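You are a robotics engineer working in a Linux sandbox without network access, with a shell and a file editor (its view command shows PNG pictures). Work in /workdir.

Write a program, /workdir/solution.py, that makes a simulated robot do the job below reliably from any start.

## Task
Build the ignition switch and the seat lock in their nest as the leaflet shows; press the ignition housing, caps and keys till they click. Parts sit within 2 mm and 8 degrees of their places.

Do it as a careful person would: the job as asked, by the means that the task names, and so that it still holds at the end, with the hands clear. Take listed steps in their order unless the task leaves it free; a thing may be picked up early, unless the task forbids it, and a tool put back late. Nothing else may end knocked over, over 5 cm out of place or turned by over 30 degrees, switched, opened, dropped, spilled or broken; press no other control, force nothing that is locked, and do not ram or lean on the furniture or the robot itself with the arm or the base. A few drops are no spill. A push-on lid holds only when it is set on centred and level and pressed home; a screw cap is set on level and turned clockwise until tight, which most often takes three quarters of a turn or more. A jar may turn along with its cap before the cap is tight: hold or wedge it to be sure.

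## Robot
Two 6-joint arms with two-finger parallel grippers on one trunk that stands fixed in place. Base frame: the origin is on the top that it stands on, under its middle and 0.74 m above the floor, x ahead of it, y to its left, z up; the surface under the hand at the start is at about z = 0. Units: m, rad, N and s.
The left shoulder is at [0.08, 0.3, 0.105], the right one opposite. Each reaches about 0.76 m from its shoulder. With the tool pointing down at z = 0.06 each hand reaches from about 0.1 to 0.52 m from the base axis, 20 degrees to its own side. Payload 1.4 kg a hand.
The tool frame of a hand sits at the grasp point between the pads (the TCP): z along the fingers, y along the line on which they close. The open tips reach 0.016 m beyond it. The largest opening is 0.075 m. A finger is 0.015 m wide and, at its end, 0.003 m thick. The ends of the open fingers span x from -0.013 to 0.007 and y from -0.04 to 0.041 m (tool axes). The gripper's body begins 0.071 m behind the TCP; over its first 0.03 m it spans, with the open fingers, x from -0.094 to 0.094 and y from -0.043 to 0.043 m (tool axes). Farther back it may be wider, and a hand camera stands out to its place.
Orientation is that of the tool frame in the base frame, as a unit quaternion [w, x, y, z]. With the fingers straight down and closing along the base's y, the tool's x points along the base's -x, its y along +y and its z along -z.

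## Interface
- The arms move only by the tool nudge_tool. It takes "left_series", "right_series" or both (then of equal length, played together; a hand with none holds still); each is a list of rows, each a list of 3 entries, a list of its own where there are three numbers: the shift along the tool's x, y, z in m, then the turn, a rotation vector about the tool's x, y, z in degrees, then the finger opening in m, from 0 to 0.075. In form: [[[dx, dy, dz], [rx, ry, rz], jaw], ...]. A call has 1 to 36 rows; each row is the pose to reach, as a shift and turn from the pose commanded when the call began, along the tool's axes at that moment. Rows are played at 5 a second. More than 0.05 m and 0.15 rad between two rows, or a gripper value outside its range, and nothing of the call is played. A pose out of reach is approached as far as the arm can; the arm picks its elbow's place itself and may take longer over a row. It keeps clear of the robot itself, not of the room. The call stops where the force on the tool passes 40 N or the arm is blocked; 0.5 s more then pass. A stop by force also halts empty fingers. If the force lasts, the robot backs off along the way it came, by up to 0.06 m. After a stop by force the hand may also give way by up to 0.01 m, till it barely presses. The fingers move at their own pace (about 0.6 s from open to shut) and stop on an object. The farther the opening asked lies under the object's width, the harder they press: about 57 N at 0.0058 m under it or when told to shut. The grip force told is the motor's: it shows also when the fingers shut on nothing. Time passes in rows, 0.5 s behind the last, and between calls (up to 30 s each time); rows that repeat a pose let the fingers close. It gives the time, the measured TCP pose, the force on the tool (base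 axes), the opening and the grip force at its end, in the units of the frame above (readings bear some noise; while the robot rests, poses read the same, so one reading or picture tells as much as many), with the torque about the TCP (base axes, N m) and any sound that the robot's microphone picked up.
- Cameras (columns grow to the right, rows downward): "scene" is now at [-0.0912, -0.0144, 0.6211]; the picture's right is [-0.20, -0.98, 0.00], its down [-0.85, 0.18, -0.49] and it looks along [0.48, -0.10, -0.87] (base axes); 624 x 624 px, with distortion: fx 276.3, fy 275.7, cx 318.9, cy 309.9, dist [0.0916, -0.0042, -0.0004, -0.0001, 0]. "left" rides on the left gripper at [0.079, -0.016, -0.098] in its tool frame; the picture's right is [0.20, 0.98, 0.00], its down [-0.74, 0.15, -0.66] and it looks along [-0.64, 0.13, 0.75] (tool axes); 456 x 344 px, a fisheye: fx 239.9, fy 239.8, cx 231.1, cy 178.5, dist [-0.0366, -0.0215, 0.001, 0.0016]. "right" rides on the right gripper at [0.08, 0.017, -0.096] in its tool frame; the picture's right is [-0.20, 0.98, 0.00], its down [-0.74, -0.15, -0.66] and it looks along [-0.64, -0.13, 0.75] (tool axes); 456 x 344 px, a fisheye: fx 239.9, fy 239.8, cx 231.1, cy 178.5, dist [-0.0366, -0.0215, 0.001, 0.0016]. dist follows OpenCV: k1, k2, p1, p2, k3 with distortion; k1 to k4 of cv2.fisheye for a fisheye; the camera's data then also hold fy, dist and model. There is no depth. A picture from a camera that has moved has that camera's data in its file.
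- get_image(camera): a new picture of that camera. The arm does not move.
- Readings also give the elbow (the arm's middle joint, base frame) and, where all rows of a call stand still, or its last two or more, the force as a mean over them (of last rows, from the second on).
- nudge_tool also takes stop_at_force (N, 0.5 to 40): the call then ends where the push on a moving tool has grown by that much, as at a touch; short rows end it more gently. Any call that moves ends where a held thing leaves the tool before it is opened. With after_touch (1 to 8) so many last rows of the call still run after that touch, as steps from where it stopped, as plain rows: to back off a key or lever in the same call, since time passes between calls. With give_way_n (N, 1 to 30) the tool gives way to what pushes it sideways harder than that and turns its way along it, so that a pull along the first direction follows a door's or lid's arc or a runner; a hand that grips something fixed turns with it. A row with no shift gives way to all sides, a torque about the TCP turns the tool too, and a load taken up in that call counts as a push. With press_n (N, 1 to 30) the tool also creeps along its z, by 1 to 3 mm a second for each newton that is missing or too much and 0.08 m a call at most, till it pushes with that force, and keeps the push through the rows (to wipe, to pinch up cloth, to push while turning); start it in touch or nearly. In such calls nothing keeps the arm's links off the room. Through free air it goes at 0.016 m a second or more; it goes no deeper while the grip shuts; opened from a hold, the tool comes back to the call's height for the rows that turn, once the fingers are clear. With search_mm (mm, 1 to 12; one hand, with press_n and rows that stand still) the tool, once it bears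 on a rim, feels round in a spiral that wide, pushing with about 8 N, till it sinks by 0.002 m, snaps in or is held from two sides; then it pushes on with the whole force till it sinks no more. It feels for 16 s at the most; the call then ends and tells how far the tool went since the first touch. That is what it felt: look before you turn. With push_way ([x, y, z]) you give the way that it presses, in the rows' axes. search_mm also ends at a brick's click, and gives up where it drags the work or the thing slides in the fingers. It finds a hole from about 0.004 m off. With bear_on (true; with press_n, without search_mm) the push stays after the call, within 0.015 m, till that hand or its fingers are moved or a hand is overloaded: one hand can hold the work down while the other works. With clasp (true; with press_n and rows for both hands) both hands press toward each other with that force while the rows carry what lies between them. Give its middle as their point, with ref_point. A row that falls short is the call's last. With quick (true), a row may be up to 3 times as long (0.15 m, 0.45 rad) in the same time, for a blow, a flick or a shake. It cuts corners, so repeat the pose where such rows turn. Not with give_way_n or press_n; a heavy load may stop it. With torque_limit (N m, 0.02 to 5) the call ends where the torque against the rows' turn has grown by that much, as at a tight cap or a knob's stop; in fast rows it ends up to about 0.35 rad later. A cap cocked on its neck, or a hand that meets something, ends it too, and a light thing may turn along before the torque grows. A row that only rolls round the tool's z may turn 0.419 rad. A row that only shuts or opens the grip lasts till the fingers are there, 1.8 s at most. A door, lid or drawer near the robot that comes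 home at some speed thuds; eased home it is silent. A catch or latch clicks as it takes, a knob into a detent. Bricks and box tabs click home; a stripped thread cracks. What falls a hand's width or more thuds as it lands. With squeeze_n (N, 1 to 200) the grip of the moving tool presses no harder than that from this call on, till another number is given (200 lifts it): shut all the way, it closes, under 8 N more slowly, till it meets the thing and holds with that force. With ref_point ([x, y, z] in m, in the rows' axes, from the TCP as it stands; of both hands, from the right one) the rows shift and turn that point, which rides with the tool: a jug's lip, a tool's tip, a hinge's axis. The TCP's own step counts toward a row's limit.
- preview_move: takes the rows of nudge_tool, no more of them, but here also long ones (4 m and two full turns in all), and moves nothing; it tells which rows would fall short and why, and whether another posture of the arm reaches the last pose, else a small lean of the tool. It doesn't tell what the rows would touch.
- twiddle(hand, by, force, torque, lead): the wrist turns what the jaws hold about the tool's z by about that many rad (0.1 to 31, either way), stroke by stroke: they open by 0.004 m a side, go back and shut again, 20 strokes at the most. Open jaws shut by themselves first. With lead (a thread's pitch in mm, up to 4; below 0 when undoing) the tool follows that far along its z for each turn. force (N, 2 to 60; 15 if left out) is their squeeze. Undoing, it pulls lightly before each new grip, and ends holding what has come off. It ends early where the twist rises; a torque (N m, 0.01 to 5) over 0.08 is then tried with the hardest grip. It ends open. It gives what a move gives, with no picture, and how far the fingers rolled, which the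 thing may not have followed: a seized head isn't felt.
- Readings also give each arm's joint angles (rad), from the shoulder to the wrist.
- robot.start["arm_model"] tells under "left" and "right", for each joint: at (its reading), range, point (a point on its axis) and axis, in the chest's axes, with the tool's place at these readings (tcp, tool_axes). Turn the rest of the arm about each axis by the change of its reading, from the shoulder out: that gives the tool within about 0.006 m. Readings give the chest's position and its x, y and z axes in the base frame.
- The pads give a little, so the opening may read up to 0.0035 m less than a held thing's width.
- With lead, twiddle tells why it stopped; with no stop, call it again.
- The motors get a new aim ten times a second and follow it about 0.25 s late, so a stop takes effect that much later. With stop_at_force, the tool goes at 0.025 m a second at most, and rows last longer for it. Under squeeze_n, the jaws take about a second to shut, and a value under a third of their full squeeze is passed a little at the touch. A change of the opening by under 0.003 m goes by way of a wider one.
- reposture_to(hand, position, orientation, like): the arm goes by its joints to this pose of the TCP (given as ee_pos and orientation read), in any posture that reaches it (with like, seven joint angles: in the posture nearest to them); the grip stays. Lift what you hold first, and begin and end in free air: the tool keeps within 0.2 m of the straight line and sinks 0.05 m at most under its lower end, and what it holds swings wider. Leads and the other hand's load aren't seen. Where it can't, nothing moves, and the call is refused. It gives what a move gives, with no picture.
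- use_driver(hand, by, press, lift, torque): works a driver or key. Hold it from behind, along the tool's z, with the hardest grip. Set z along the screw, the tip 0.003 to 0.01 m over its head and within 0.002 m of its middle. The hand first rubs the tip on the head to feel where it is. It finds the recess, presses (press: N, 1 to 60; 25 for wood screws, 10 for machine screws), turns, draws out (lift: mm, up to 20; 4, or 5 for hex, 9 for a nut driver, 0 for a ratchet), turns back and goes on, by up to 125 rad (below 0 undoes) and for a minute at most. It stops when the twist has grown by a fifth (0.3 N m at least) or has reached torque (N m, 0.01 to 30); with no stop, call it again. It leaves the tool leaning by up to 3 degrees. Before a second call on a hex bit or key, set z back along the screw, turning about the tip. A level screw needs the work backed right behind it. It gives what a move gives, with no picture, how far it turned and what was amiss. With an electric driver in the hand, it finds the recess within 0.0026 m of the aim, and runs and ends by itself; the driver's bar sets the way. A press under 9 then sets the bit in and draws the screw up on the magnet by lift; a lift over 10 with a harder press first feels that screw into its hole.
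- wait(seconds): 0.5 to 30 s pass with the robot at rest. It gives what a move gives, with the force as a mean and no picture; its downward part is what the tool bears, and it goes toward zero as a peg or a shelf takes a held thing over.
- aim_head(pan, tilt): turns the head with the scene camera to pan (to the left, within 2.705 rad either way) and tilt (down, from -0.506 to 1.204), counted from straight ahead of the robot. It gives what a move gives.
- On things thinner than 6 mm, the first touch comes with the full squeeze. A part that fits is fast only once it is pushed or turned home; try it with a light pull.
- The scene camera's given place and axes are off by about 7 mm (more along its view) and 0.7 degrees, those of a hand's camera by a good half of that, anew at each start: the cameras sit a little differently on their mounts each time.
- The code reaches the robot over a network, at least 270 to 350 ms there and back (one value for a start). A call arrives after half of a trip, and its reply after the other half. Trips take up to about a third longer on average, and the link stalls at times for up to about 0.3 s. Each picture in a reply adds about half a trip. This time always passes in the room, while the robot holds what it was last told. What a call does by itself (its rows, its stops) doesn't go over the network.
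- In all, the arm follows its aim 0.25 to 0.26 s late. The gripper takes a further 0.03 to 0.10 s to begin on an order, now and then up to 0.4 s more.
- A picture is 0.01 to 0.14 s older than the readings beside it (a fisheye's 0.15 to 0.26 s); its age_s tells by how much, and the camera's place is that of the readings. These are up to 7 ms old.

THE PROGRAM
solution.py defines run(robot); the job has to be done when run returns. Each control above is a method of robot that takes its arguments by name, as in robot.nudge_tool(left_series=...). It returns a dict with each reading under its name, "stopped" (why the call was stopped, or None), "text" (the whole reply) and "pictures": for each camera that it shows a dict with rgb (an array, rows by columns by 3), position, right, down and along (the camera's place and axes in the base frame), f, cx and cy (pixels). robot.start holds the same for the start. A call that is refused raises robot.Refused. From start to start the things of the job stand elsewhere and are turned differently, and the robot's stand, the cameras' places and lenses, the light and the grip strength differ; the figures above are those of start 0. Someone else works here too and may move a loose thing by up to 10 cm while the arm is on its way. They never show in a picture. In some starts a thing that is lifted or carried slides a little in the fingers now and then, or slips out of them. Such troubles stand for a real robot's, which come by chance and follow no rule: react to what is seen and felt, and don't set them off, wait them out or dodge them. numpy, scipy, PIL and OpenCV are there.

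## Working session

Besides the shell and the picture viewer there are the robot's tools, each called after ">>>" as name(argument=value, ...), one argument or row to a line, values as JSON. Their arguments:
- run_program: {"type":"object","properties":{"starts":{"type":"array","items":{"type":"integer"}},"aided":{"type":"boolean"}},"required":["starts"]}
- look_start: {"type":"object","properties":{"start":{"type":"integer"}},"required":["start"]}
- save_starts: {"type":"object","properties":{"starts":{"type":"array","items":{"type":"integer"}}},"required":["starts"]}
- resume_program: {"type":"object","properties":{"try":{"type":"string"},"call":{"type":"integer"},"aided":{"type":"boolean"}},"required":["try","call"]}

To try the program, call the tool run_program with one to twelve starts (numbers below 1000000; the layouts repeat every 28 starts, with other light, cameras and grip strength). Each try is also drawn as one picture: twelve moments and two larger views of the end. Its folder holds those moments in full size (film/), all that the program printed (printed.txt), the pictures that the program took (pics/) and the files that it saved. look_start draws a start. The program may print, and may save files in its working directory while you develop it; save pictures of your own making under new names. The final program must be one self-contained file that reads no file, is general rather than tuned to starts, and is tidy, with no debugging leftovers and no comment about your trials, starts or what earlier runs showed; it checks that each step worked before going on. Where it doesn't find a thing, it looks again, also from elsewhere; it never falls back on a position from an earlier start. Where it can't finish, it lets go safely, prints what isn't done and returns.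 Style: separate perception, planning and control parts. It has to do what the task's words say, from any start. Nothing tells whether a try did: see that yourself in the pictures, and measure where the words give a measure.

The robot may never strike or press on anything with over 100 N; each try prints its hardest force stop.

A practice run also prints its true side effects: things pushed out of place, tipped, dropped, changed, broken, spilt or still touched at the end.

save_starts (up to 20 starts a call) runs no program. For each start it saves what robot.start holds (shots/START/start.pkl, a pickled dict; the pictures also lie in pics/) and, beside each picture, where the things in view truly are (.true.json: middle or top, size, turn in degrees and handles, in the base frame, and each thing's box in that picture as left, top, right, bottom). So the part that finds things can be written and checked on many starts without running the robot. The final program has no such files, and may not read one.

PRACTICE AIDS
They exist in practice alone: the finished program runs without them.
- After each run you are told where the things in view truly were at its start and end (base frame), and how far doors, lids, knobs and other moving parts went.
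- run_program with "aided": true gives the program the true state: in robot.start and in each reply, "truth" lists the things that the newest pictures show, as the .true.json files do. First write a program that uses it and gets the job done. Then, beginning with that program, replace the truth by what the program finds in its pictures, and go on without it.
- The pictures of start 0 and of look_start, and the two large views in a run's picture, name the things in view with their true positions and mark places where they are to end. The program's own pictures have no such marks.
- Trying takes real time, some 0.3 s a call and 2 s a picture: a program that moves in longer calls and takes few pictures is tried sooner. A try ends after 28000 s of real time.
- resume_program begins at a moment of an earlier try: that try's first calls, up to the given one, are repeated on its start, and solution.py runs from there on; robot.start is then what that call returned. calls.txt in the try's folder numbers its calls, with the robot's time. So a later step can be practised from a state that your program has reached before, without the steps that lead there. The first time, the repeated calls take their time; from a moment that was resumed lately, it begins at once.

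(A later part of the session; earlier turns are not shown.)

```bash
cd /workdir; cat > dev/lg.sh <<'E'
#!/bin/bash
# lg.sh run [from-pattern] : short log
grep -v 'sight\|in hand.*[0-9] *\[\|pinpoint\|taken\|^survey' /workdir/runs/$1/dbg.txt | awk "/${2:-== contact}/,0" | sed 's/examine/ex/; s/; trying again//; s/  */ /g' | cut -c1-${3:-135}
E
chmod +x dev/lg.sh; dev/lg.sh 025_start3 | grep -v 'look at' | head -120
```

```text
== contact block call 24 74s
 ex #26 [105. 22.] d 112 black 0.73 silver 0.37 igniti 0.36 {err [ 0.8 0.6 -0.5] yaw -3 tilt 0/0}
 ex #26 [ 37. 132.] d 155 barrel 0.90 contac 0.60 silver 0.31 {err [ 0.1 1. -0. ] yaw -0 tilt 0/0}
 ex #29 [140. 167.] d 116 silver 0.70 contac 0.56 igniti 0.54 {err [0.9 1.4 0.2] yaw 2 tilt 0/0}
 ex #29 [ 55. 155.] d 40 igniti 0.20 seat h 0.18 black 0.12 BLANK
 ex #31 [ 15. 245.] d 116 barrel 0.91 contac 0.54 silver 0.26 {err [ 0.9 0.9 -0.2] yaw -2 tilt 0/0}
 ex #31 [-20. 325.] d 103 contac 0.95 silver 0.68 barrel 0.35 {err [ 0.1 1.5 -0.9] yaw 7 tilt 0/0}
 ex #33 [-90. 160.] d 118 igniti 0.83 seat h 0.62 silver 0.55 {err [ 1.5 -1.8 -0.9] yaw -1 tilt 0/0}
 ex #33 [-235. 120.] d 124 black 0.20 seat h 0.19 contac 0.16 BLANK
 ex #36 [-125. 105.] d 111 seat h 0.68 silver 0.45 igniti 0.44 {err [-0.6 -0.6 -0.1] yaw -0 tilt 0/0}
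 ex #39 [-11. 338.] d 117 contac 0.91 silver 0.63 barrel 0.54 {err [-0. 3.1 -1.1] yaw -0 tilt 0/0}
 grip left cost 5.4 lean 20 > 20 142s
DROP contact block [-14. 335. 82.] lies [([-13.0, 336.0, 10.0], 0)]
!! contact block: dropped on purpose [52 164s]
 ex #55 [-15. 345.] d 116 contac 0.92 silver 0.61 barrel 0.45 {err [ 0.1 1.2 -1.1] yaw 2 tilt 0/0}
 ex #57 [-13. 337.] d 117 contac 0.90 silver 0.63 barrel 0.54 {err [-0.3 2.3 -1. ] yaw 0 tilt 0/0}
 grip left cost 6.3 lean 20 > 20 180s
 aligned [-0.1 0.5 6.7 -0.1 0.1 0.5] 221s
 lowered True [-0.2 -0.7 -0.4 -0.1 -0. -0.1]
 inserted True [-0.2 -0.7 -0.4 -0.1 -0. -0.1] 224s
 in nest #78 0.93 vis 1.00 [ 0. -0. -0.3 0. 0.1 1.3] {err [-0.6 -0.1 -0.8] yaw 1 tilt 0/0}
== ignition housing call 78 227s
 ex #81 [-98. 157.] d 80 igniti 0.73 seat h 0.47 silver 0.42 {err [ 0.4 1. -0.5] yaw 0 tilt 0/0}
 grip right cost 0.3 lean 0 > 0 242s
DROP ignition housing [ -6. 43. 109.] lies [([-24.0, 95.0, 19.0], 16)]
!! ignition housing: dropped on purpose [95 267s]
 locate [-38. 88.] [98, 100, 102]
 candidate -38.4 like -1.43 room 0 [ 1. 34. 26.] {err [ 24.8 -61.5 7.3] yaw -89 tilt 8/16} 6s
 candidate 25.1 like 0.81 room 0 [-24. 96. 19.] {err [0.2 0.7 0.4] yaw -2 tilt 16/16} 6s
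 candidate 19.6 like 0.73 room 1 [-24. 97. 19.] {err [0.3 1.7 0.1] yaw -73 tilt 11/16} 4s
 candidate 7.9 like 0.37 room 0 [-18. 94. -3.] {err [ 5.9 -1.3 -22. ] yaw 84 tilt 158/16} 4s
 candidate 13.6 like 0.40 room 1 [-21. 94. 27.] {err [ 3.1 -0.8 7.7] yaw -10 tilt 125/16} 6s
 grip left cost 0.7 lean 11 > 0 330s
 aligned [ 2. -0.8 13.3 0.1 0.1 -0.4] 385s
 [136 390s] stopped in row 2 (left hand): it sank and bears again, or is held from two sides; the commanded pose is now the measured on
 inserted True [ 2.7 -2.2 1.5 0.3 0.2 -0.4] 391s
== seat lock housing call 139 394s
 ex #141 [-133. 99.] d 87 seat h 0.79 barrel 0.34 silver 0.29 {err [ 0.3 0.3 -0.3] yaw -0 tilt 0/0}
 grip left cost 0.4 lean -0 > 0 398s
DROP seat housing [ 7. -50. 85.] lies [([-24.0, -43.0, 26.0], 92)]
!! seat lock housing: dropped on purpose [155 423s]
 locate [ 1. -40.] [158, 160, 162]
 candidate 4.7 like 0.41 room 0 [ -8. -37. 19.] {err [15.6 5.7 -6.8] yaw 167 tilt 16/92} 5s
 candidate 12.8 like 0.57 room 1 [-24. -41. 25.] {err [ 0.3 1.8 -1.1] yaw 95 tilt 91/92} 6s
 candidate 13.3 like 0.55 room 1 [-25. -42. 30.] {err [-1.3 0.7 4.5] yaw -127 tilt 93/92} 5s
 candidate 11.0 like 0.44 room 0 [-20. -43. 24.] {err [ 3.5 -0.5 -2.2] yaw 146 tilt 89/92} 5s
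 candidate 10.7 like 0.50 room 0 [-24. -39. 20.] {err [ 0.3 4.3 -6.2] yaw -136 tilt 63/92} 5s
 ex #169 [ 325. -363.] d 180 black 0.23 silver 0.21 seat h 0.19 BLANK
 locate [ 5. -35.] [171, 173, 175]
 candidate 5.2 like 0.32 room 0 [ -9. -38. 16.] {err [15.5 5.1 -9.7] yaw 131 tilt 4/92} 5s
 candidate 24.1 like 0.50 room 0 [-25. -45. 25.] {err [-0.8 -2. -0.7] yaw -95 tilt 87/92} 6s
 candidate 11.3 like 0.37 room 0 [-20. -38. 21.] {err [ 3.8 5.1 -5.3] yaw -57 tilt 153/92} 6s
 candidate 27.0 like 0.62 room 1 [-24. -41. 28.] {err [0.1 1.7 1.7] yaw -155 tilt 96/92} 7s
 candidate 3.6 like 0.50 room 0 [26. 28. 13.] {err [ 50.2 70.8 -12.6] yaw 56 tilt 139/92} 6s
 grip right cost 9.4 lean -36 > 42 STOPOVER 553s
 aligned [-0.2 -0.5 3.2 -0.4 -0.1 0. ] 608s
 lowered True [-1.1 -0.9 -1.2 -0. 0.4 -0.2]
 ex #214 [-50. 301.] d 115 seat h 0.64 silver 0.38 black 0.22 {err [-3.1 1. -0.3] yaw -1 tilt 0/0}
 ex #216 [-52. 302.] d 86 seat h 0.82 silver 0.41 barrel 0.18 {err [-2.2 1.8 -0.2] yaw -0 tilt 0/0}
 grip left cost 0.9 lean -0 > 0 638s
 aligned [ 0.7 0.1 10. -0.3 0.1 -0.6] 672s
DROP seat housing [ 1. -41. 55.] lies [([3.0, -42.0, 38.0], 0)]
!! seat lock housing: dropped on purpose [236 682s]
 aligned [-0.4 -0.3 9.4 -0.1 -0. -0.6] 697s
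 lowered True [-0. -0.1 0.3 0.1 0.3 0.1]
 inserted True [-0. -0.1 0.3 0.1 0.3 0.1] 700s
 in nest #249 0.80 vis 1.00 [ 0. -0.1 -0.9 0.3 -0.3 0.8] {err [-0.1 -0.2 -1.4] yaw -0 tilt 0/0}
== ignition barrel call 249 704s
 ex #251 [ 18. 245.] d 82 barrel 0.85 silver 0.32 black 0.16 {err [-0.9 1.8 -0. ] yaw -0 tilt 0/0}
 grip left cost 0.6 lean 0 > 0 711s
DROP barrel [ 1. 25. 127.] lies [([38.0, 131.0, 17.0], 0), ([-0.0, 32.0, 42.0], 2)]
!! ignition barrel: dropped on purpose [264 734s]
 ex #266 [ 38. 132.] d 88 barrel 0.87 silver 0.24 black 0.06 {err [-1.1 1.2 0.3] yaw -2 tilt 0/0}
 grip left cost 0.6 lean -0 > 0 736s
 aligned [-0.7 -1.3 30. -0.5 0. 0. ] 789s
 lowered False [-1.1 -0.9 28.4 -1.3 -0.3 0.1]
 [298 809s] {'the left tool went since the first touch': [-0.0002, 0.0001, 0.0003]}
 inserted False [-1.8 -0.5 32.8 0.2 0.2 0.1] 810s
!! ignition barrel: the ignition barrel does not go home [299 810s]
 aligned [-0.6 -1. 30.2 -0.8 0.1 1.4] 847s
 lowered False [-1.4 -1.6 28.2 -1.4 -0.3 0.6]
 [323 868s] {'the left tool went since the first touch': [0.0001, 0.0001, 0.0003]}
 inserted False [-1.3 -0.3 32.6 0.4 0.1 -0.1] 868s
!! ignition barrel: the ignition barrel does not go home [324 868s]
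 aligned [0.1 0. 2.2 0.3 0.1 0.1] 878s
 lowered True [-0.5 -0.1 -0.6 -0.1 0.1 -0.2]
 ex #334 [-51. 250.] d 114 silver 0.65 barrel 0.40 black 0.15 {IS barrel err [10.2 -5.1 1.5] yaw 2 tilt 0/88}
 ex #340 [-42. 248.] d 115 silver 0.57 barrel 0.46 black 0.25 {IS barrel err [10.4 -5.1 0.4] yaw 2 tilt 0/88}
 ex #343 [ 322. -363.] d 180 black 0.29 silver 0.20 barrel 0.12 BLANK
 ex #346 [-33. 245.] d 14 barrel 0.34 silver 0.14 black 0.08 BLANK
 locate [-42. 248.] [348, 350, 352]
 candidate 5.0 like 0.42 room 1 [-153. 297. 99.] {err [-121.4 52.2 91.7] yaw 69 tilt 6/88} 2s
 candidate 5.3 like 0.43 room 1 [-153. 297. 99.] {err [-121.2 52.3 91.9] yaw 65 tilt 6/88} 2s
 candidate 11.9 like 0.49 room 0 [-34. 245. 5.] {err [-1.9 -0.3 -1.6] yaw -84 tilt 90/88} 2s
 candidate 2.6 like 0.42 room 1 [-159. 292. 94.] {err [-126.7 47.4 86.5] yaw -72 tilt 3/88} 1s
 locate [-32. -45.] [355, 357, 359]
 candidate 38.7 like 0.93 room 1 [ 1. 33. 42.] {err [0.9 1.2 0.3] yaw 3 tilt 4/2} 2s
 candidate 39.0 like 0.70 room 1 [10. 25. 44.] {err [10.3 -7.3 2.4] yaw 62 tilt 40/2} 2s
 candidate 41.1 like 0.93 room 1 [ 1. 33. 42.] {err [1. 1. 0.2] yaw 3 tilt 3/2} 2s
 candidate 4.9 like 0.72 room 0 [-16. 46. 26.] {err [-15.8 13.6 -16.4] yaw 22 tilt 146/2} 2s
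 candidate 40.4 like 0.93 room 1 [ 1. 33. 42.] {err [1. 0.9 0.3] yaw 2 tilt 3/2} 2s
 grip left cost 0.9 lean -3 > 0 1016s
 aligned [-0.5 -0.5 25.2 -0.2 -0.1 -0. ] 1041s
 lowered True [ 1.2 0.5 0.5 -0.2 -0. 0.3]
 inserted True [ 1.2 0.5 0.5 -0.2 -0. 0.3] 1046s
 in nest #384 0.97 vis 1.00 [ 0. 0.2 -2.4 -0.7 -0. 1.5] {err [-0. -0.6 -2.4] yaw -0 tilt 1/0}
== seat lock barrel call 384 1050s
 ex #390 [-42. 248.] d 112 barrel 0.54 silver 0.53 black 0.20 {err [-0.9 -0.1 0.7] yaw -75 tilt 94/88}
 ex #392 [-33. 245.] d 66 barrel 0.57 silver 0.57 black 0.13 {err [-0.8 0.2 0.7] yaw -81 tilt 93/88}
 ex #394 [-33. 245.] d 16 barrel 0.38 silver 0.16 black 0.08 BLANK
 ex #400 [-42. 248.] d 50 barrel 0.49 silver 0.17 black 0.16 {err [-0.5 1.1 0. ] yaw -84 tilt 92/88}
 ex #403 [ 322. -363.] d 178 black 0.26 barrel 0.21 silver 0.17 BLANK
 ex #406 [-32. 246.] d 15 barrel 0.43 silver 0.16 black 0.08 {err [ 0.5 -0.4 0. ] yaw 83 tilt 88/88}
 grip left cost 6.9 lean -28 > 60 1128s
!! seat lock barrel: the barrel is no longer there [409 1135s]
 ex #412 [-31. 245.] d 114 barrel 0.41 silver 0.22 black 0.09 BLANK
 ex #418 [-42. 248.] d 52 barrel 0.53 silver 0.19 black 0.12 {err [-0.2 1.3 0.4] yaw 69 tilt 85/88}
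 ex #421 [ 325. -363.] d 201 barrel 0.16 black 0.13 silver 0.10 BLANK
 ex #424 [-32. 246.] d 20 barrel 0.47 silver 0.15 black 0.10 {err [0.5 0.4 0.3] yaw 71 tilt 85/88}
 grip left cost 8.7 lean -25 > 60 1181s
```

```bash
cd /workdir; ls; ls dev | head -100; wc -l src/*.py; ls -d runs/* 2>/dev/null | tail -5; cat dev/lg.sh
```

```text
dev
pics
runs
shots
solution.py
src
start0
__pycache__
a1.py
ba.py
cam.py
core0.py
d1.py
d2.py
d3.py
d4.py
d5.py
dropstub.py
e1.py
e2.py
e3.py
e4.py
e5.py
e6.py
e7.py
ed.py
feas.py
g1.py
g10.py
g11.py
g12.py
g13.py
g14.py
g15.py
g16.py
g17.py
g2.py
g3.py
g4.py
g5.py
g6.py
g7.py
g8.py
g9.py
geom.json
geom.py
k0.py
k10.py
k11.py
k12.py
k13.py
k14.py
k15.py
k16.py
k4.py
k5.py
k6.py
k7.py
k8.py
k9.py
kin1.py
kin2.py
kin3.py
l1.py
l2.py
l3.py
l4.py
lay.py
lg.sh
lib.py
mk.py
mods.py
mounts.pkl
n1.py
nestba.py
nestfit.py
nestfits.pkl
nestfits2.pkl
old.py
p1.py
p2.py
p3.py
p4.py
p5.py
p6.py
plot.py
pr1.py
pr2.py
pr3.py
pr4.py
pr5.py
q1.py
q2.py
q3.py
q4.py
q5.py
q6.py
q7.py
r1.py
r2.py
r3.py
r4.py
rec.py
s1.py
s2.py
s3.py
s4.py
   130 src/a_geometry.py
   164 src/b_shapes.py
   102 src/c_models.py
   260 src/d_vision.py
   266 src/e_kinematics.py
   120 src/f_survey.py
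   689 src/g_bench.py
   442 src/h_planning.py
   207 src/i_control.py
   372 src/j_job.py
  2752 total
runs/023_start19
runs/024_start1010
runs/024_start19
runs/025_start3
runs/025_start8
#!/bin/bash
# lg.sh run [from-pattern] : short log
grep -v 'sight\|in hand.*[0-9] *\[\|pinpoint\|taken\|^survey' /workdir/runs/$1/dbg.txt | awk "/${2:-== contact}/,0" | sed 's/examine/ex/; s/; trying again//; s/  */ /g' | cut -c1-${3:-135}
```

```bash
cd /workdir; cat src/g_bench.py
```

```text
# ======================================================================== perception: the parts

STOCK = {"contact block": 1, "ignition housing": 1, "seat housing": 1, "barrel": 2,
         "black cap": 1, "silver cap": 1, "key": 2}
TURNED = ("barrel", "black cap", "silver cap")      # their outlines do not show how they are turned
ROUND = 24
SYMMETRY = {"contact block": 1, "ignition housing": 2, "seat housing": 1, "barrel": 2,
            "black cap": ROUND, "silver cap": ROUND, "key": 2}
PADS = shift(z=12 * MM)     # where the fingers' pads bear on a part, in the tool's frame


def spreads(*numbers):
    """Three shifts in millimetres and three turns in degrees."""
    return np.array(numbers) * np.repeat([MM, DEG], 3)


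def lowest(shape, pose):
    return apply(pose, shape.corners)[:, 2].min()


def resting(shape, attitude, spot):
    """The pose in which the shape rests on the mat in this attitude, its middle over the spot."""
    pose = attitude @ shift(*-shape.middle)
    return shift(*spot, -lowest(shape, pose)) @ pose


def rolls_of(kind):
    """The turns about a part's own axis that look different."""
    return [turn(Z, angle * DEG) for angle in range(0, 1 if kind in TURNED else 360 // SYMMETRY[kind], 30)]


@cache
def lying(kind):
    """The attitudes, apart from their headings, in which a part lies firmly on its side."""
    shape, order = SHAPES[kind], ROUND if kind in TURNED else SYMMETRY[kind]
    planes, centre = ConvexHull(shape.corners).equations, shape.centre
    heights = -planes @ np.append(centre, 1)
    feet = centre + planes[:, :3] * heights[:, None]
    firm = ((feet @ planes[:, :3].T + planes[:, 3]).max(1) < 0.02 * MM) & (np.abs(planes[:, 2]) < 0.9)
    found = []
    for k in sorted(np.flatnonzero(firm & (heights < heights[firm].min() + 4 * MM)), key=heights.__getitem__):
        tilt, roll = np.arccos(-planes[k, 2]), -heading(planes[k])
        if all(np.hypot(tilt - a, wrap(roll - b, 2 * np.pi / order)) > 20 * DEG for a, b in found):
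            found.append((tilt, roll))
    return [turn(Y, tilt) @ turn(Z, roll) for tilt, roll in found]


def attitudes(kind, fallen):
    """The ways in which a part may rest: for each, the part at all its headings."""
    ways = [rolls_of(kind)] if kind != "key" else []
    if fallen:
        ways += [[turn(Z, angle * DEG) @ attitude for angle in range(0, 360, 20)] for attitude in lying(kind)]
        if kind != "key":
            ways.append([roll @ turn(X, np.pi) for roll in rolls_of(kind)])
    return ways


def along_ray(view, shape, pose, height=0.0):
    """The pose moved toward the camera or away, till the shape's lowest point is at this height."""
    ray = apply(pose, shape.middle) - view.eye
    return frame(origin=ray * (height - lowest(shape, pose)) / min(ray[2], -1e-3)) @ pose


def set_down(view, shape, pose):
    """The pose brought onto the mat along the line of sight, and levelled if the part stands on an end."""
    if abs(pose[2, 2]) > 0.9:
        pose = twist_about(pose, np.append(np.zeros(3), np.cross(pose[:3, 2], Z) * np.sign(pose[2, 2])))
    return along_ray(view, shape, pose)


def covariance_about(pivot, spread, pose):
    """The covariance, in a pose's own axes, of shifts along the pivot's axes and turns about them."""
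    carry = adjoint(inverse(pose) @ pivot)
    return carry * spread ** 2 @ carry.T


def keyway(view, pose):
    """The shift and the turn within a barrel's face that bring its dark slot to where it is seen, or None."""
    cell, top = 0.3 * MM, SHAPES["barrel"].high
    if unit(apply(inverse(pose), view.eye) - top)[2] < 0.3:
        return None
    x, y = np.mgrid[-30:31, -30:31] * cell
    face = np.log(sample(view.rgb.mean(2), view.pixels(apply(pose, np.dstack([x, y, 0 * x + top[2]])))) + 8)
    x, y = x[12:-12, 12:-12], y[12:-12, 12:-12]
    disc = (np.hypot(x, y) < 5.3 * MM).astype(np.float32)
    best = Match(0.7, None)
    for angle in np.arange(-90, 90, 1.5) * DEG:
        along, across = x * np.cos(angle) + y * np.sin(angle), y * np.cos(angle) - x * np.sin(angle)
        slot = np.clip((np.abs(along) - 4 * MM) / (1.5 * MM), -0.5, 0.5) - 0.5
        slot *= 0.5 - np.clip((np.abs(across) - 1.1 * MM) / (1.5 * MM), -0.5, 0.5)
        scores = cv2.matchTemplate(face, slot.astype(np.float32), cv2.TM_CCOEFF_NORMED, mask=disc)
        _, score, _, where = cv2.minMaxLoc(np.nan_to_num(scores, posinf=0))
        if score > best.score:
            best = Match(score, shift(*(np.array(where[::-1]) - 12) * cell) @ turn(Z, angle))
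    return best.pose


def fit_part(view, kind, pose, pivot, spread, hiding, backdrop=(), start=None, across=(40, 80)):
    """The fit of a part that may be shifted along the pivot's axes, and turned about them, by the spread."""
    shape = SHAPES[kind]

    def fit(pose, start, across):
        covariance = covariance_about(pivot, spread, pose)
        if kind in TURNED:
            covariance[5] = covariance[:, 5] = 0
            covariance[5, 5] = 1e-8
        ray = shape.middle - apply(inverse(pose), view.eye)
        misfit = covariance_about(shift(*shape.middle), spreads(0, 0, 0, 1.5, 1.5, 1), np.eye(4))
        misfit[:3, :3] += np.outer(ray, ray) * 0.012 ** 2
        return fit_pose(view, shape, pose, covariance, hiding, backdrop, start, across, misfit)

    first = fit(pose, start, across)
    slot = keyway(view, first.pose) if kind == "barrel" else None
    return first if slot is None else fit(pose @ frame(slot[:3, :3]), first.pose @ slot, across[-1:])


def judge_among(view, bodies, hiding, backdrop=()):
    """A fitter on whose patch the gains of all these bodies can be compared."""
    step = max(0.7, view.size_of(bodies[0]) / 50)
    return Fitter(Patch(view, np.vstack(hulls_of(bodies)), 6 * step, step, hiding), backdrop)


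def best_turned(view, kind, pose, hiding):
    """The pose turned about its own axis till its tab or its ears fit best.

    A lug that would face the camera has to show: where nothing does, it is behind the part.
    """
    shape, toward = SHAPES[kind], unit((view.eye - pose[:3, 3]) * (1, 1, 0))
    poses = [pose @ turn(Z, angle * DEG) for angle in range(0, 360 // SYMMETRY[kind], 15)]
    judge = judge_among(view, [Body(shape, each) for each in poses], hiding)
    return max(poses, key=lambda each: judge.gain(shape, each) - 0.006 * (kind == "seat housing") * toward @ each[:3, 0])


def fit_on_mat(view, kind, pose, hiding, across):
    """The fit of a part that rests on the mat at about this pose."""
    standing = abs(pose[2, 2]) > 0.9
    spread = spreads(4, 4, 1.5, 0.5, 0.5, 15) if standing else spreads(4, 4, 1.5, 6, 6, 15)

    def fit(pose, across):
        pose = set_down(view, SHAPES[kind], pose)
        return fit_part(view, kind, pose, frame(origin=apply(pose, SHAPES[kind].middle)), spread, hiding, across=across)

    first = fit(pose, across)
    if first.likeness < 0.4 or kind in TURNED or not standing:
        return first
    return fit(best_turned(view, kind, first.pose, hiding), across[-1:])


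def stays_put(before, view, body, hiding):
    """Whether a held body shows in a view just where it did in an earlier one."""
    patch = Patch(before, apply(body.pose, body.shape.corners), 2, 1, hiding)
    patch.valid *= cv2.erode(np.float32(body.shape.render(body.pose, before.eye, patch.rays)[1] >= 0), np.ones((3, 3)))
    then, now = (blur(np.log(each.rgb + 8) @ np.float32([[1, 6], [1, 0], [1, -6]]), 0.7) for each in (before, view))

    def pattern(image, move):
        return unit(patch.detail(sample(image, patch.grid + move), 3).ravel())

    moves = np.array(list(product(range(-3, 4), range(-14, 15))))
    likeness = np.array([pattern(now, move) for move in moves]) @ pattern(then, 0)
    return likeness[np.abs(moves).max(1) <= 1].max() > max(0.4, likeness.max() - 0.03)


def classify(view, spot, candidates, hiding):
    """For each kind, how well it matches what lies at a spot on the mat, and in which pose.

    The candidates are pairs of a kind and its attitudes.
    """
    pixel = np.linalg.norm(view.eye - (*spot, 0)) / view.focal[0]
    fits = []
    for kind, way in candidates:
        shape = SHAPES[kind]
        poses = [resting(shape, attitude, spot) for attitude in way]
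        match = best_match(view, shape, poses, 25 * MM / pixel, hiding, toll=0.12)
        fits.append((kind, fit_on_mat(view, kind, match.pose, hiding, (30, 60))))
    step = max(0.7, MM / pixel)
    corners = np.vstack([apply(fit.pose, SHAPES[kind].corners) for kind, fit in fits])
    judge = Fitter(Patch(view, corners, 7 * step, step, hiding))
    matches = {}
    for kind, fit in fits:      # a kind's upright attitude comes first, and is the likelier one
        shape = SHAPES[kind]
        painted = best_match(view, shape, [fit.pose], 1.5, hiding, view.size_of(Body(shape, fit.pose)) / max(0.8, step))
        score = 0.4 * fit.likeness + 0.2 * painted.score + 0.4 * judge.gain(shape, fit.pose)
        score += 0.06 * (kind == "silver cap")      # it mirrors the room, which no model shows
        rival = matches.get(kind)
        if fit.visible > 0.4 and (rival is None or score > rival.score + 0.08 * (rival.pose[2, 2] > 0.9)):
            matches[kind] = Match(score, fit.pose)
    return matches


# ======================================================================== perception: a part fallen among other things

class Discrepancy:
    """What a view shows round some points that the known bodies do not account for."""

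    STEP = 1.4

    def __init__(self, view, points, bodies):
        self.view, self.patch = view, Patch(view, points, 0, self.STEP, view.fingers)
        patch, scene, near = self.patch, Fitter(self.patch, bodies), np.ones((5, 5))
        light = np.log(sample(blur(view.rgb, 0.7), patch.grid) + 8)
        brightness, hue = light.mean(2, keepdims=True), light[..., :1] - light[..., 2:]
        seen = np.dstack([patch.tones, brightness, hue, np.abs(patch.detail(brightness, 2))])
        usual = seen.copy()
        for face in np.unique(scene.far_face[patch.valid > 0]):
            usual[scene.far_face == face] = np.median(seen[(scene.far_face == face) & (patch.valid > 0)], axis=0)
        self.depth, self.usual = scene.far_depth, usual[..., :2]
        self.residual = patch.detail(blur(patch.tones, 0.6) - blur(self.usual, 0.85), 4)
        # Hues and sharp marks are strange; a soft shadow has neither.
        low, high = cv2.erode(usual[..., 2:], near), cv2.dilate(usual[..., 2:], near)
        off_hue = np.abs(seen[..., 3] - np.clip(seen[..., 3], low[..., 1], high[..., 1]))
        marks = seen[..., 4] - 3 * high[..., 2] - 0.5 * (high - low)[..., 0]
        strange = np.clip(off_hue / 0.15 - 0.2, 0, 1) + np.clip(marks / 0.08, 0, 1)
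        self.strange = blur(strange * patch.valid, 5) / (blur(patch.valid, 5) + 1e-3)

    def cells(self, points):
        return (self.view.pixels(points) - self.patch.low) / self.STEP

    def strangeness(self, points):
        """How strange the view is at each point of a grid; not a number where that is hidden."""
        cells = self.cells(points)
        shown = sample(self.patch.valid, cells) > 0.5
        shown &= sample(self.depth, cells) > np.linalg.norm(points - self.view.eye, axis=2)
        return np.where(shown, sample(self.strange, cells), np.nan)

    def agreement(self, shape, pose, moves, softness):
        """How much of the residual the shape would account for if moved by so many cells, and its own energy."""
        cells, slack = self.cells(apply(pose, shape.corners)), int(min(np.abs(moves).max(), 30)) + 1
        low = np.clip(cells.min(0) - 6, 0, np.subtract(self.depth.shape[::-1], 2)).astype(int)
        window = tuple(slice(a, max(b, a + 2)) for a, b in zip(low[::-1], cells.max(0).astype(int)[::-1] + 7))
        depth, face, tones = shape.render(pose, self.view.eye, self.patch.rays[window])
        shown = (face >= 0) & (depth < self.depth[window] + 3 * MM * softness)
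        expected = blur((tones - blur(self.usual[window], softness)) * shown[..., None], 0.85)
        expected -= blur(expected, 4)
        padded = cv2.copyMakeBorder(self.residual, *[slack] * 4, cv2.BORDER_CONSTANT)
        around = padded[tuple(slice(side.start, side.stop + 2 * slack) for side in window)]
        return sample(cv2.matchTemplate(around, expected, cv2.TM_CCORR), moves[None] + slack)[0], (expected ** 2).sum()


def strange_points(discrepancies, points):
    """The few points of a grid that look strangest in several views."""
    seen = np.array([each.strangeness(points) for each in discrepancies])
    count = np.isfinite(seen).sum(0)
    score = np.exp(np.nansum(np.log(seen + 0.01), axis=0) / np.maximum(count, 1)) * (count > 1) * np.sqrt(count)
    for _ in range(4):
        point = points.reshape(-1, 3)[score.argmax()]
        score[np.linalg.norm((points - point) * (1, 1, 0.5), axis=2) < 20 * MM] = 0
        yield point


def tumbled(kind, point):
    """Poses in all attitudes round a point."""
    middle = shift(*-SHAPES[kind].centre)
    return [frame(origin=point) @ turn(Z, k * 2 * np.pi / count) @ turn(Y, tilt * DEG) @ roll @ middle
            for tilt, count in ((0, 1), (25, 6), (55, 12), (90, 16), (125, 10), (155, 6), (180, 1))
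            for k in range(count) for roll in rolls_of(kind)[::2 if tilt in (0, 180) or kind == "key" else 3]]


def slid_jointly(discrepancies, shape, poses, reach):
    """The poses, each shifted by up to the reach to where it accounts best for the discrepancies; the best last."""
    shifts, point = np.mgrid[-8:9, -8:9, -12:13:2].reshape(3, -1).T * reach / 8, apply(poses[0], shape.centre)
    moves = [each.cells(point + shifts) - each.cells(point) for each in discrepancies]
    matches = []
    for pose in poses:
        shared, energy = map(sum, zip(*(each.agreement(shape, pose, move, 0.3 * reach / MM)
                                        for each, move in zip(discrepancies, moves))))
        matches.append(Match(shared.max() / np.sqrt(energy + 1), frame(origin=shifts[shared.argmax()]) @ pose))
    return sorted(matches, key=score_of)


def fit_jointly(fitters, shape, pose, rounds):
    """The nearest pose that suits all the fitters, and their credit for it."""
    damping = np.linalg.inv(covariance_about(shift(*shape.centre), spreads(3, 3, 3, 10, 10, 10), np.eye(4)))
    for _ in range(rounds):
        matrix, vector = damping, 0
        for fitter in fitters:
            fitter.explain(shape, pose)
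            more, pull = fitter.normal_equations(fitter.slopes(pose))
            matrix, vector = matrix + more, vector + pull
        pose = pose @ twist(np.linalg.solve(matrix, vector))
    return Match(sum(fitter.credit(shape, pose) for fitter in fitters), pose)


def has_room(shape, pose, bodies):
    """Whether no corner of the shape lies deep in the table or in one of the bodies."""
    probes = apply(pose, shape.corners) + np.vstack([np.eye(3), -np.eye(3)])[:, None] * 2 * MM
    sunk = [body.shape.contains(apply(inverse(body.pose), probes.reshape(-1, 3))).reshape(6, -1) for body in bodies]
< truncated lines 289-430 >
...e, in whatever attitude."""
        self.dropped.add(kind)
        self.blanks.clear()
        gap = min(flat_gap(hull, spot) for hull in hulls_of(self.fixtures.values()))
        self.last_seen, self.suspects = spot, [spot] * bool(gap < 40 * MM)
        self.spots += [spot] * bool(gap > 20 * MM)

    def forget(self, part):
        """Leaves it to the next look what there is in a part's place."""
        self.parts.remove(part)
        self.last_seen = part.spot
        (self.suspects if part.hemmed else self.spots).append(part.spot)

    def dismiss(self, spot):
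        self.spots = [other for other in self.spots if other is not spot]
        self.blanks.append(spot)

    def start_afresh(self):
        """Keeps only what is sure."""
        self.parts = [part for part in self.assigned() if part.score > self.SURE_SCORE]
        self.blanks.clear()
        self.swept[:] = 0

    def unswept_spot(self, start, level):
        """The nearest spot on the mat that has not been searched to this level, or None; it then counts as searched."""
        grid, left = self.grid, np.zeros_like(self.swept)
        grid.fill(left, np.array(list(product(*(self.edges + [[0.04], [-0.04]]).T))), 1)
        for hull in [grown(hull, 12 * MM) for hull in self.hulls()] + mounting(self.calibration):
            grid.fill(left, hull, 0)
        room = cv2.distanceTransform(left * (self.swept < level), cv2.DIST_L2, 5) * grid.cell
        spots, rooms = grid.place(np.argwhere(room > 12 * MM)), room[room > 12 * MM]
        if not len(spots):
            return None
        spot = spots[np.argmin(np.linalg.norm(spots - start, axis=1) - 3 * np.minimum(rooms, 0.06))]
        grid.fill(self.swept, grown([(*spot, 0)], 35 * MM), 2)
        return spot

    def landmark_near(self, spot, reach):
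        """The name of the nearest landmark within reach of a spot, or None."""
        gaps = {name: min(flat_gap(hull, spot) for hull in hulls_of([self.fixtures[name]])) for name in self.landmarks}
        return min((name for name in gaps if gaps[name] < reach), key=gaps.get, default=None)

    def suspect_everything(self, hint):
        """Has the hint and all landmarks searched from several sides."""
        self.suspects += [hint] + [self.fixtures[name].pose[:2, 3] for name in self.landmarks]

    def next_suspect(self):
        """The next spot to be searched from several sides, or None; those close to it go with it."""
        known = [part.spot for part in self.parts if part.score > self.SURE_SCORE]
        open_ones = [spot for spot in self.suspects if all(np.linalg.norm(spot - other) > 12 * MM for other in known)]
        self.suspects = [spot for spot in open_ones if np.linalg.norm(spot - open_ones[0]) > 60 * MM]
        return open_ones[0] if open_ones else None

    # ---- from the scene camera

    @staticmethod
    def find_fixture(overview, name, known):
        match = overview.fixture(name, known)
        if match.score < 0.5:
            return None
        pose = along_ray(overview.view, SHAPES[name], match.pose)
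        pose = fit_pose(overview.view, SHAPES[name], pose, spreads(10, 10, 0.5, 0.1, 0.1, 6), across=(40, 80)).pose
        return shift(*pose[:2, 3]) @ turn(Z, heading(pose[:, 0]))

    @classmethod
    def find_nest(cls, view):
        overview = Overview(view, middle=(0.3, 0))
        leaflet = overview.crop(overview.mat_edges()).leaflet()
        return cls.find_fixture(overview, "nest", hulls_of([Body(SHAPES["leaflet"], leaflet.pose)]))

    def survey(self, view):
        overview = Overview(view)
        edges = overview.mat_edges()
        self.edges = np.array([np.minimum(self.edges[0], edges[0]), np.maximum(self.edges[1], edges[1])])
        leaflet = overview.crop(self.edges).leaflet()
        if leaflet.score > 0.6:
            self.fixtures["leaflet"] = Body(SHAPES["leaflet"], leaflet.pose)
        self.cartons = overview.cartons()
        for name, looks, slots in (("barrel stand", "barrel stand", []), ("key holder", "full key holder", self.KEY_SLOTS)):
            pose = None if name in self.fixtures else self.find_fixture(overview, looks, self.hulls())
            if pose is not None:
                self.fixtures[name] = Body(SHAPES[name], pose)
                self.landmarks[name] = self.calibration.add_landmark(pose, spreads(8, 8, 0.3, 0.1, 0.1, 4))
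                for slot in slots:
                    self.add_part("key", pose @ slot, name)
        self.spots = [spot for spot in self.spots if not overview.has_seen(spot)]
        self.note_spots(view, np.zeros(2), 1.0)
        before, self.before = self.before, Overview(view, level=10 * MM).crop(self.edges)
        if before and np.allclose(before.view.pose, view.pose, atol=1e-3):
            fresh = self.before.fresh_spots(before, [grown(hull, 8 * MM) for hull in hulls_of(self.built)])
            self.suspects = sorted(fresh[:4], key=lambda spot: np.linalg.norm(spot - self.last_seen))

    # ---- from the hand cameras: things on the mat

    def note_spots(self, view, middle, radius):
        overview = Overview(view, level=10 * MM).crop(self.edges + [[0.03], [-0.03]])
        free = overview.open_ground([grown(hull, 8 * MM) for hull in self.hulls()])
        searched = (free > 0) & (np.linalg.norm(overview.points[..., :2] - middle, axis=2) < radius)
        self.swept[searched] = np.maximum(self.swept[searched], 2 if view.fingers else 1)
        for spot in overview.odd_spots(free):
            apart = [np.linalg.norm(spot - other) for other in self.spots + self.blanks]
            if np.linalg.norm(spot - middle) < radius and min(apart, default=1) > 30 * MM:
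                self.spots.append(spot)

    def in_clear_view(self, view, spot):
        room = Body(Shape([Cone(BLACK, 0, 30, 25)]), shift(*spot))
        return (np.linalg.norm(view.eye - room.pose[:3, 3]) < 0.3 and view.shows(room.pose[:3, 3], 50) and
                Patch(view, apply(room.pose, room.shape.corners), 0, 2, view.fingers + self.bodies()).valid.mean() > 0.85)

    def examine(self, view, spot):
        """Settles what lies at a spot; the part, if it is one."""
        candidates = [(kind, way) for kind, count in self.stock.items() if count
                      for way in attitudes(kind, kind in self.dropped)]
        matches = classify(view, spot, candidates, view.fingers + self.bodies()) if candidates else {}
        if max((match.score for match in matches.values()), default=0) < self.LEAST_SCORE:
            self.dismiss(spot)
            return None
        part = Part(matches)
        self.spots = [other for other in self.spots if other is not spot and np.linalg.norm(other - part.spot) > 30 * MM]
        self.parts.append(part)
        return part

    def look_round(self, view, spot):
        """Examines the odd spots in clear view: all round if a part is missing, else near the spot."""
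        self.note_spots(view, spot, 0.1 if self.complete() else 0.16)
        for other in list(self.spots):
            if any(other is left for left in self.spots) and self.in_clear_view(view, other):
                self.examine(view, other)

    @staticmethod
    def is_grazing(view, part):
        """Whether the view is too flat to tell how far away a part rests."""
        return unit(view.eye - part.pose[:3, 3])[2] < 0.6

    def review(self, view, part):
        """Takes a second look at a part, which may have been moved, and round it; the part as it is now."""
        if part.hemmed or self.is_grazing(view, part):
            again = part if self.pinpoint(view, part) else None
        else:
            self.forget(part)
            again = self.examine(view, self.spots[-1])
            if again and np.linalg.norm(again.spot - part.spot) < 10 * MM:
                for kind in again.matches.keys() & part.matches.keys():
                    score = 0.6 * again.matches[kind].score + 0.4 * part.matches[kind].score
                    again.matches[kind] = again.matches[kind]._replace(score=score)
        self.look_round(view, part.spot)
        return again

    def pinpoint(self, view, part):
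        """Refines a part's pose from close by; forgets the part if it is not there."""
        kind, others = part.kind, self.near(part.pose, but=part)
        if part.fixture:
            self.sight_fixture(view, part.fixture)
            fit = fit_part(view, kind, part.pose, part.pose, spreads(0.6, 0.6, 0.6, 1, 1, 3), view.fingers, others)
        else:
            hiding, backdrop = (view.fingers, others) if part.hemmed else (view.fingers + others, ())
            pose = best_match(view, SHAPES[kind], [part.pose], 8, hiding, across=60).pose
            if part.hemmed or self.is_grazing(view, part):
                pivot = pose @ shift(*SHAPES[kind].middle)
                fit = fit_part(view, kind, pose, pivot, spreads(1.5, 1.5, 1.5, 2, 2, 3), hiding, backdrop)
            else:
                fit = fit_on_mat(view, kind, pose, hiding, (40, 80))
        if fit.likeness < (0.2 if kind == "silver cap" else 0.4):
            self.forget(part)
            return False
        if part.fixture != "key holder":
            part.pose = fit.pose
        return True

    def locate(self, views, kind, spot, likely):
        """Looks for a part round a spot that several views show, among the things that stand there."""
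        if kind == "key" and "key holder" in self.fixtures:
            likely = likely + [self.fixtures["key holder"].pose @ slot for slot in self.KEY_SLOTS]
        views = [self.calibration.place(view) for view in views]
        likely = [pose for pose in likely if np.linalg.norm(pose[:2, 3] - spot) < 0.1]
        match = search_round(views, kind, spot, self.bodies(), likely)
        if match:
            self.add_part(kind, match.pose, self.landmark_near(match.pose[:2, 3], 50 * MM))
            self.suspects.clear()

    # ---- from the hand cameras: the calibration

    def sight_fingers(self, view):
        """Learns how the camera sits on the hand, from the wide open fingers."""
        view = copy(view)
        view.pose, view.valid = self.calibration.mount(view.stance.hand), view.valid.copy()
        view.valid[215:] = 0
        shape = finger_shape(view.opening)
        start = best_match(view, shape, [np.eye(4)], 15, across=80).pose
        fit = fit_pose(view, shape, np.eye(4), spreads(4, 4, 4, 0.3, 0.3, 0.3), start=start, across=(60, 130, 260))
        if fit.likeness > 0.45:
            covariance = 4 * np.linalg.inv(fit.information + 1e3 * np.eye(6)) + np.diag(spreads(.3, .3, .3, .2, .2, .2) ** 2)
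            self.calibration.add_sighting(view.stance, None, inverse(view.pose) @ fit.pose, covariance)

    def sight_fixture(self, view, name, hiding=()):
        """Sharpens the calibration, and with it the view's pose, by a fixture; whether it was made out."""
        (shape, pose), number = self.fixtures[name], self.landmarks[name]
        self.calibration.place(view)
        doubt = self.calibration.doubt(view.stance, number)
        hiding = [*view.fingers, *hiding]
        others = [body for body in self.near(pose) if body.shape is not shape]
        start, across = pose, (80, 160)
        if np.diag(doubt)[:3].max() > (1.5 * MM) ** 2:
            poses = [pose @ turn(Z, yaw * DEG) for yaw in (-4, 0, 4)]
            start, across = best_match(view, shape, poses, 45, hiding + others, across=50).pose, (40, 80, 160)
        hiding += [Body(body.shape, start @ inverse(pose) @ body.pose) for body in others]
        spread = 9 * doubt + np.diag(spreads(1, 1, 1, 0.6, 0.6, 0.6) ** 2)
        fit = fit_pose(view, shape, pose, spread, hiding, start=start, across=across)
        if fit.likeness < 0.48:
            return False
        covariance = 4 * np.linalg.inv(fit.information + 100 * np.eye(6)) + np.diag(spreads(.05, .05, .05, .03, .03, .03) ** 2)
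        self.calibration.add_sighting(view.stance, number, inverse(view.pose) @ fit.pose, covariance)
        self.calibration.place(view)
        self.fixtures[name] = Body(shape, self.calibration.landmark(number))
        for part in self.parts:
            if part.fixture == name:
                part.pose = self.fixtures[name].pose @ inverse(pose) @ part.pose
        return True

    # ---- from the hand cameras: a part on its way

    def fit_held(self, view, kind, held, spread, start=None):
        pose, hiding = view.tool @ held, view.fingers * (kind != "key")
        spread = spread * (1, 1, 1, 1, 1, 0.1 if kind == "key" else 1)
        backdrop = self.near(pose) + view.fingers * (not hiding)
        return fit_part(view, kind, pose, view.tool @ PADS, spread, hiding, backdrop, start)

    def as_taken(self, view, load):
        """The load as it sits between the fingers before it is lifted."""
        held = inverse(view.tool) @ self.fit_held(view, load.kind, load.held, spreads(2, 0.5, 0.7, 0.7, 1.2, 6)).pose
        return load._replace(taken=held, held=held, view=view)

    def in_hand(self, view, load):
        """The load as it is now seen to sit in the hand: much as it was taken, unless it has slid."""
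        kind, shape, pads = load.kind, SHAPES[load.kind], view.tool @ PADS
        taken, key = view.tool @ load.taken, kind == "key"
        steady = self.fit_held(view, kind, load.taken, spreads(1, 0.4, 0.7, 0.5, 1.2, 5), view.tool @ load.held)
        moved = np.linalg.norm(np.subtract(*(view.pixels(apply(pose, shape.middle)) for pose in (steady.pose, taken))))
        narrower = view.opening < load.opening - MM
        if not narrower and stays_put(load.view, view, Body(shape, load.view.tool @ load.taken), load.view.fingers * (not key)):
            return load._replace(held=inverse(view.tool) @ steady.pose if moved < 2 else load.taken)
        start = steady.pose if moved > 3 else None
        if narrower or steady.likeness < 0.6:
            guesses = [shift(z=-drop * MM) @ pads @ turn(Y, angle * DEG) @ inverse(pads) @ taken
                       for drop in np.arange(-4.5, 25, 1.5) for angle in (-10, 0, 10)]
            judge = judge_among(view, [Body(shape, pose) for pose in guesses], view.fingers * (not key),
                                self.near(taken) + view.fingers * key)
            guess = max(guesses + [steady.pose], key=partial(judge.gain, shape))
            if narrower or judge.gain(shape, guess) > 1.3 * judge.gain(shape, steady.pose):
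                start = guess
        if start is None:
            return load._replace(held=inverse(view.tool) @ steady.pose)
        held = inverse(view.tool) @ self.fit_held(view, kind, load.taken, spreads(1.5, 0.5, 10, 0.7, 6, 6), start).pose
        return load._replace(opening=view.opening, taken=held, held=held, view=view)

    def in_nest(self, view, kind, pose):
        """The fit of a part that was let go at this pose in the nest."""
        shape = SHAPES[kind]
        self.sight_fixture(view, "nest", [Body(shape, pose)])
        return fit_part(view, kind, pose, pose, spreads(0.4, 0.4, 2.5, 1, 1, 8), view.fingers, self.near(pose))
```

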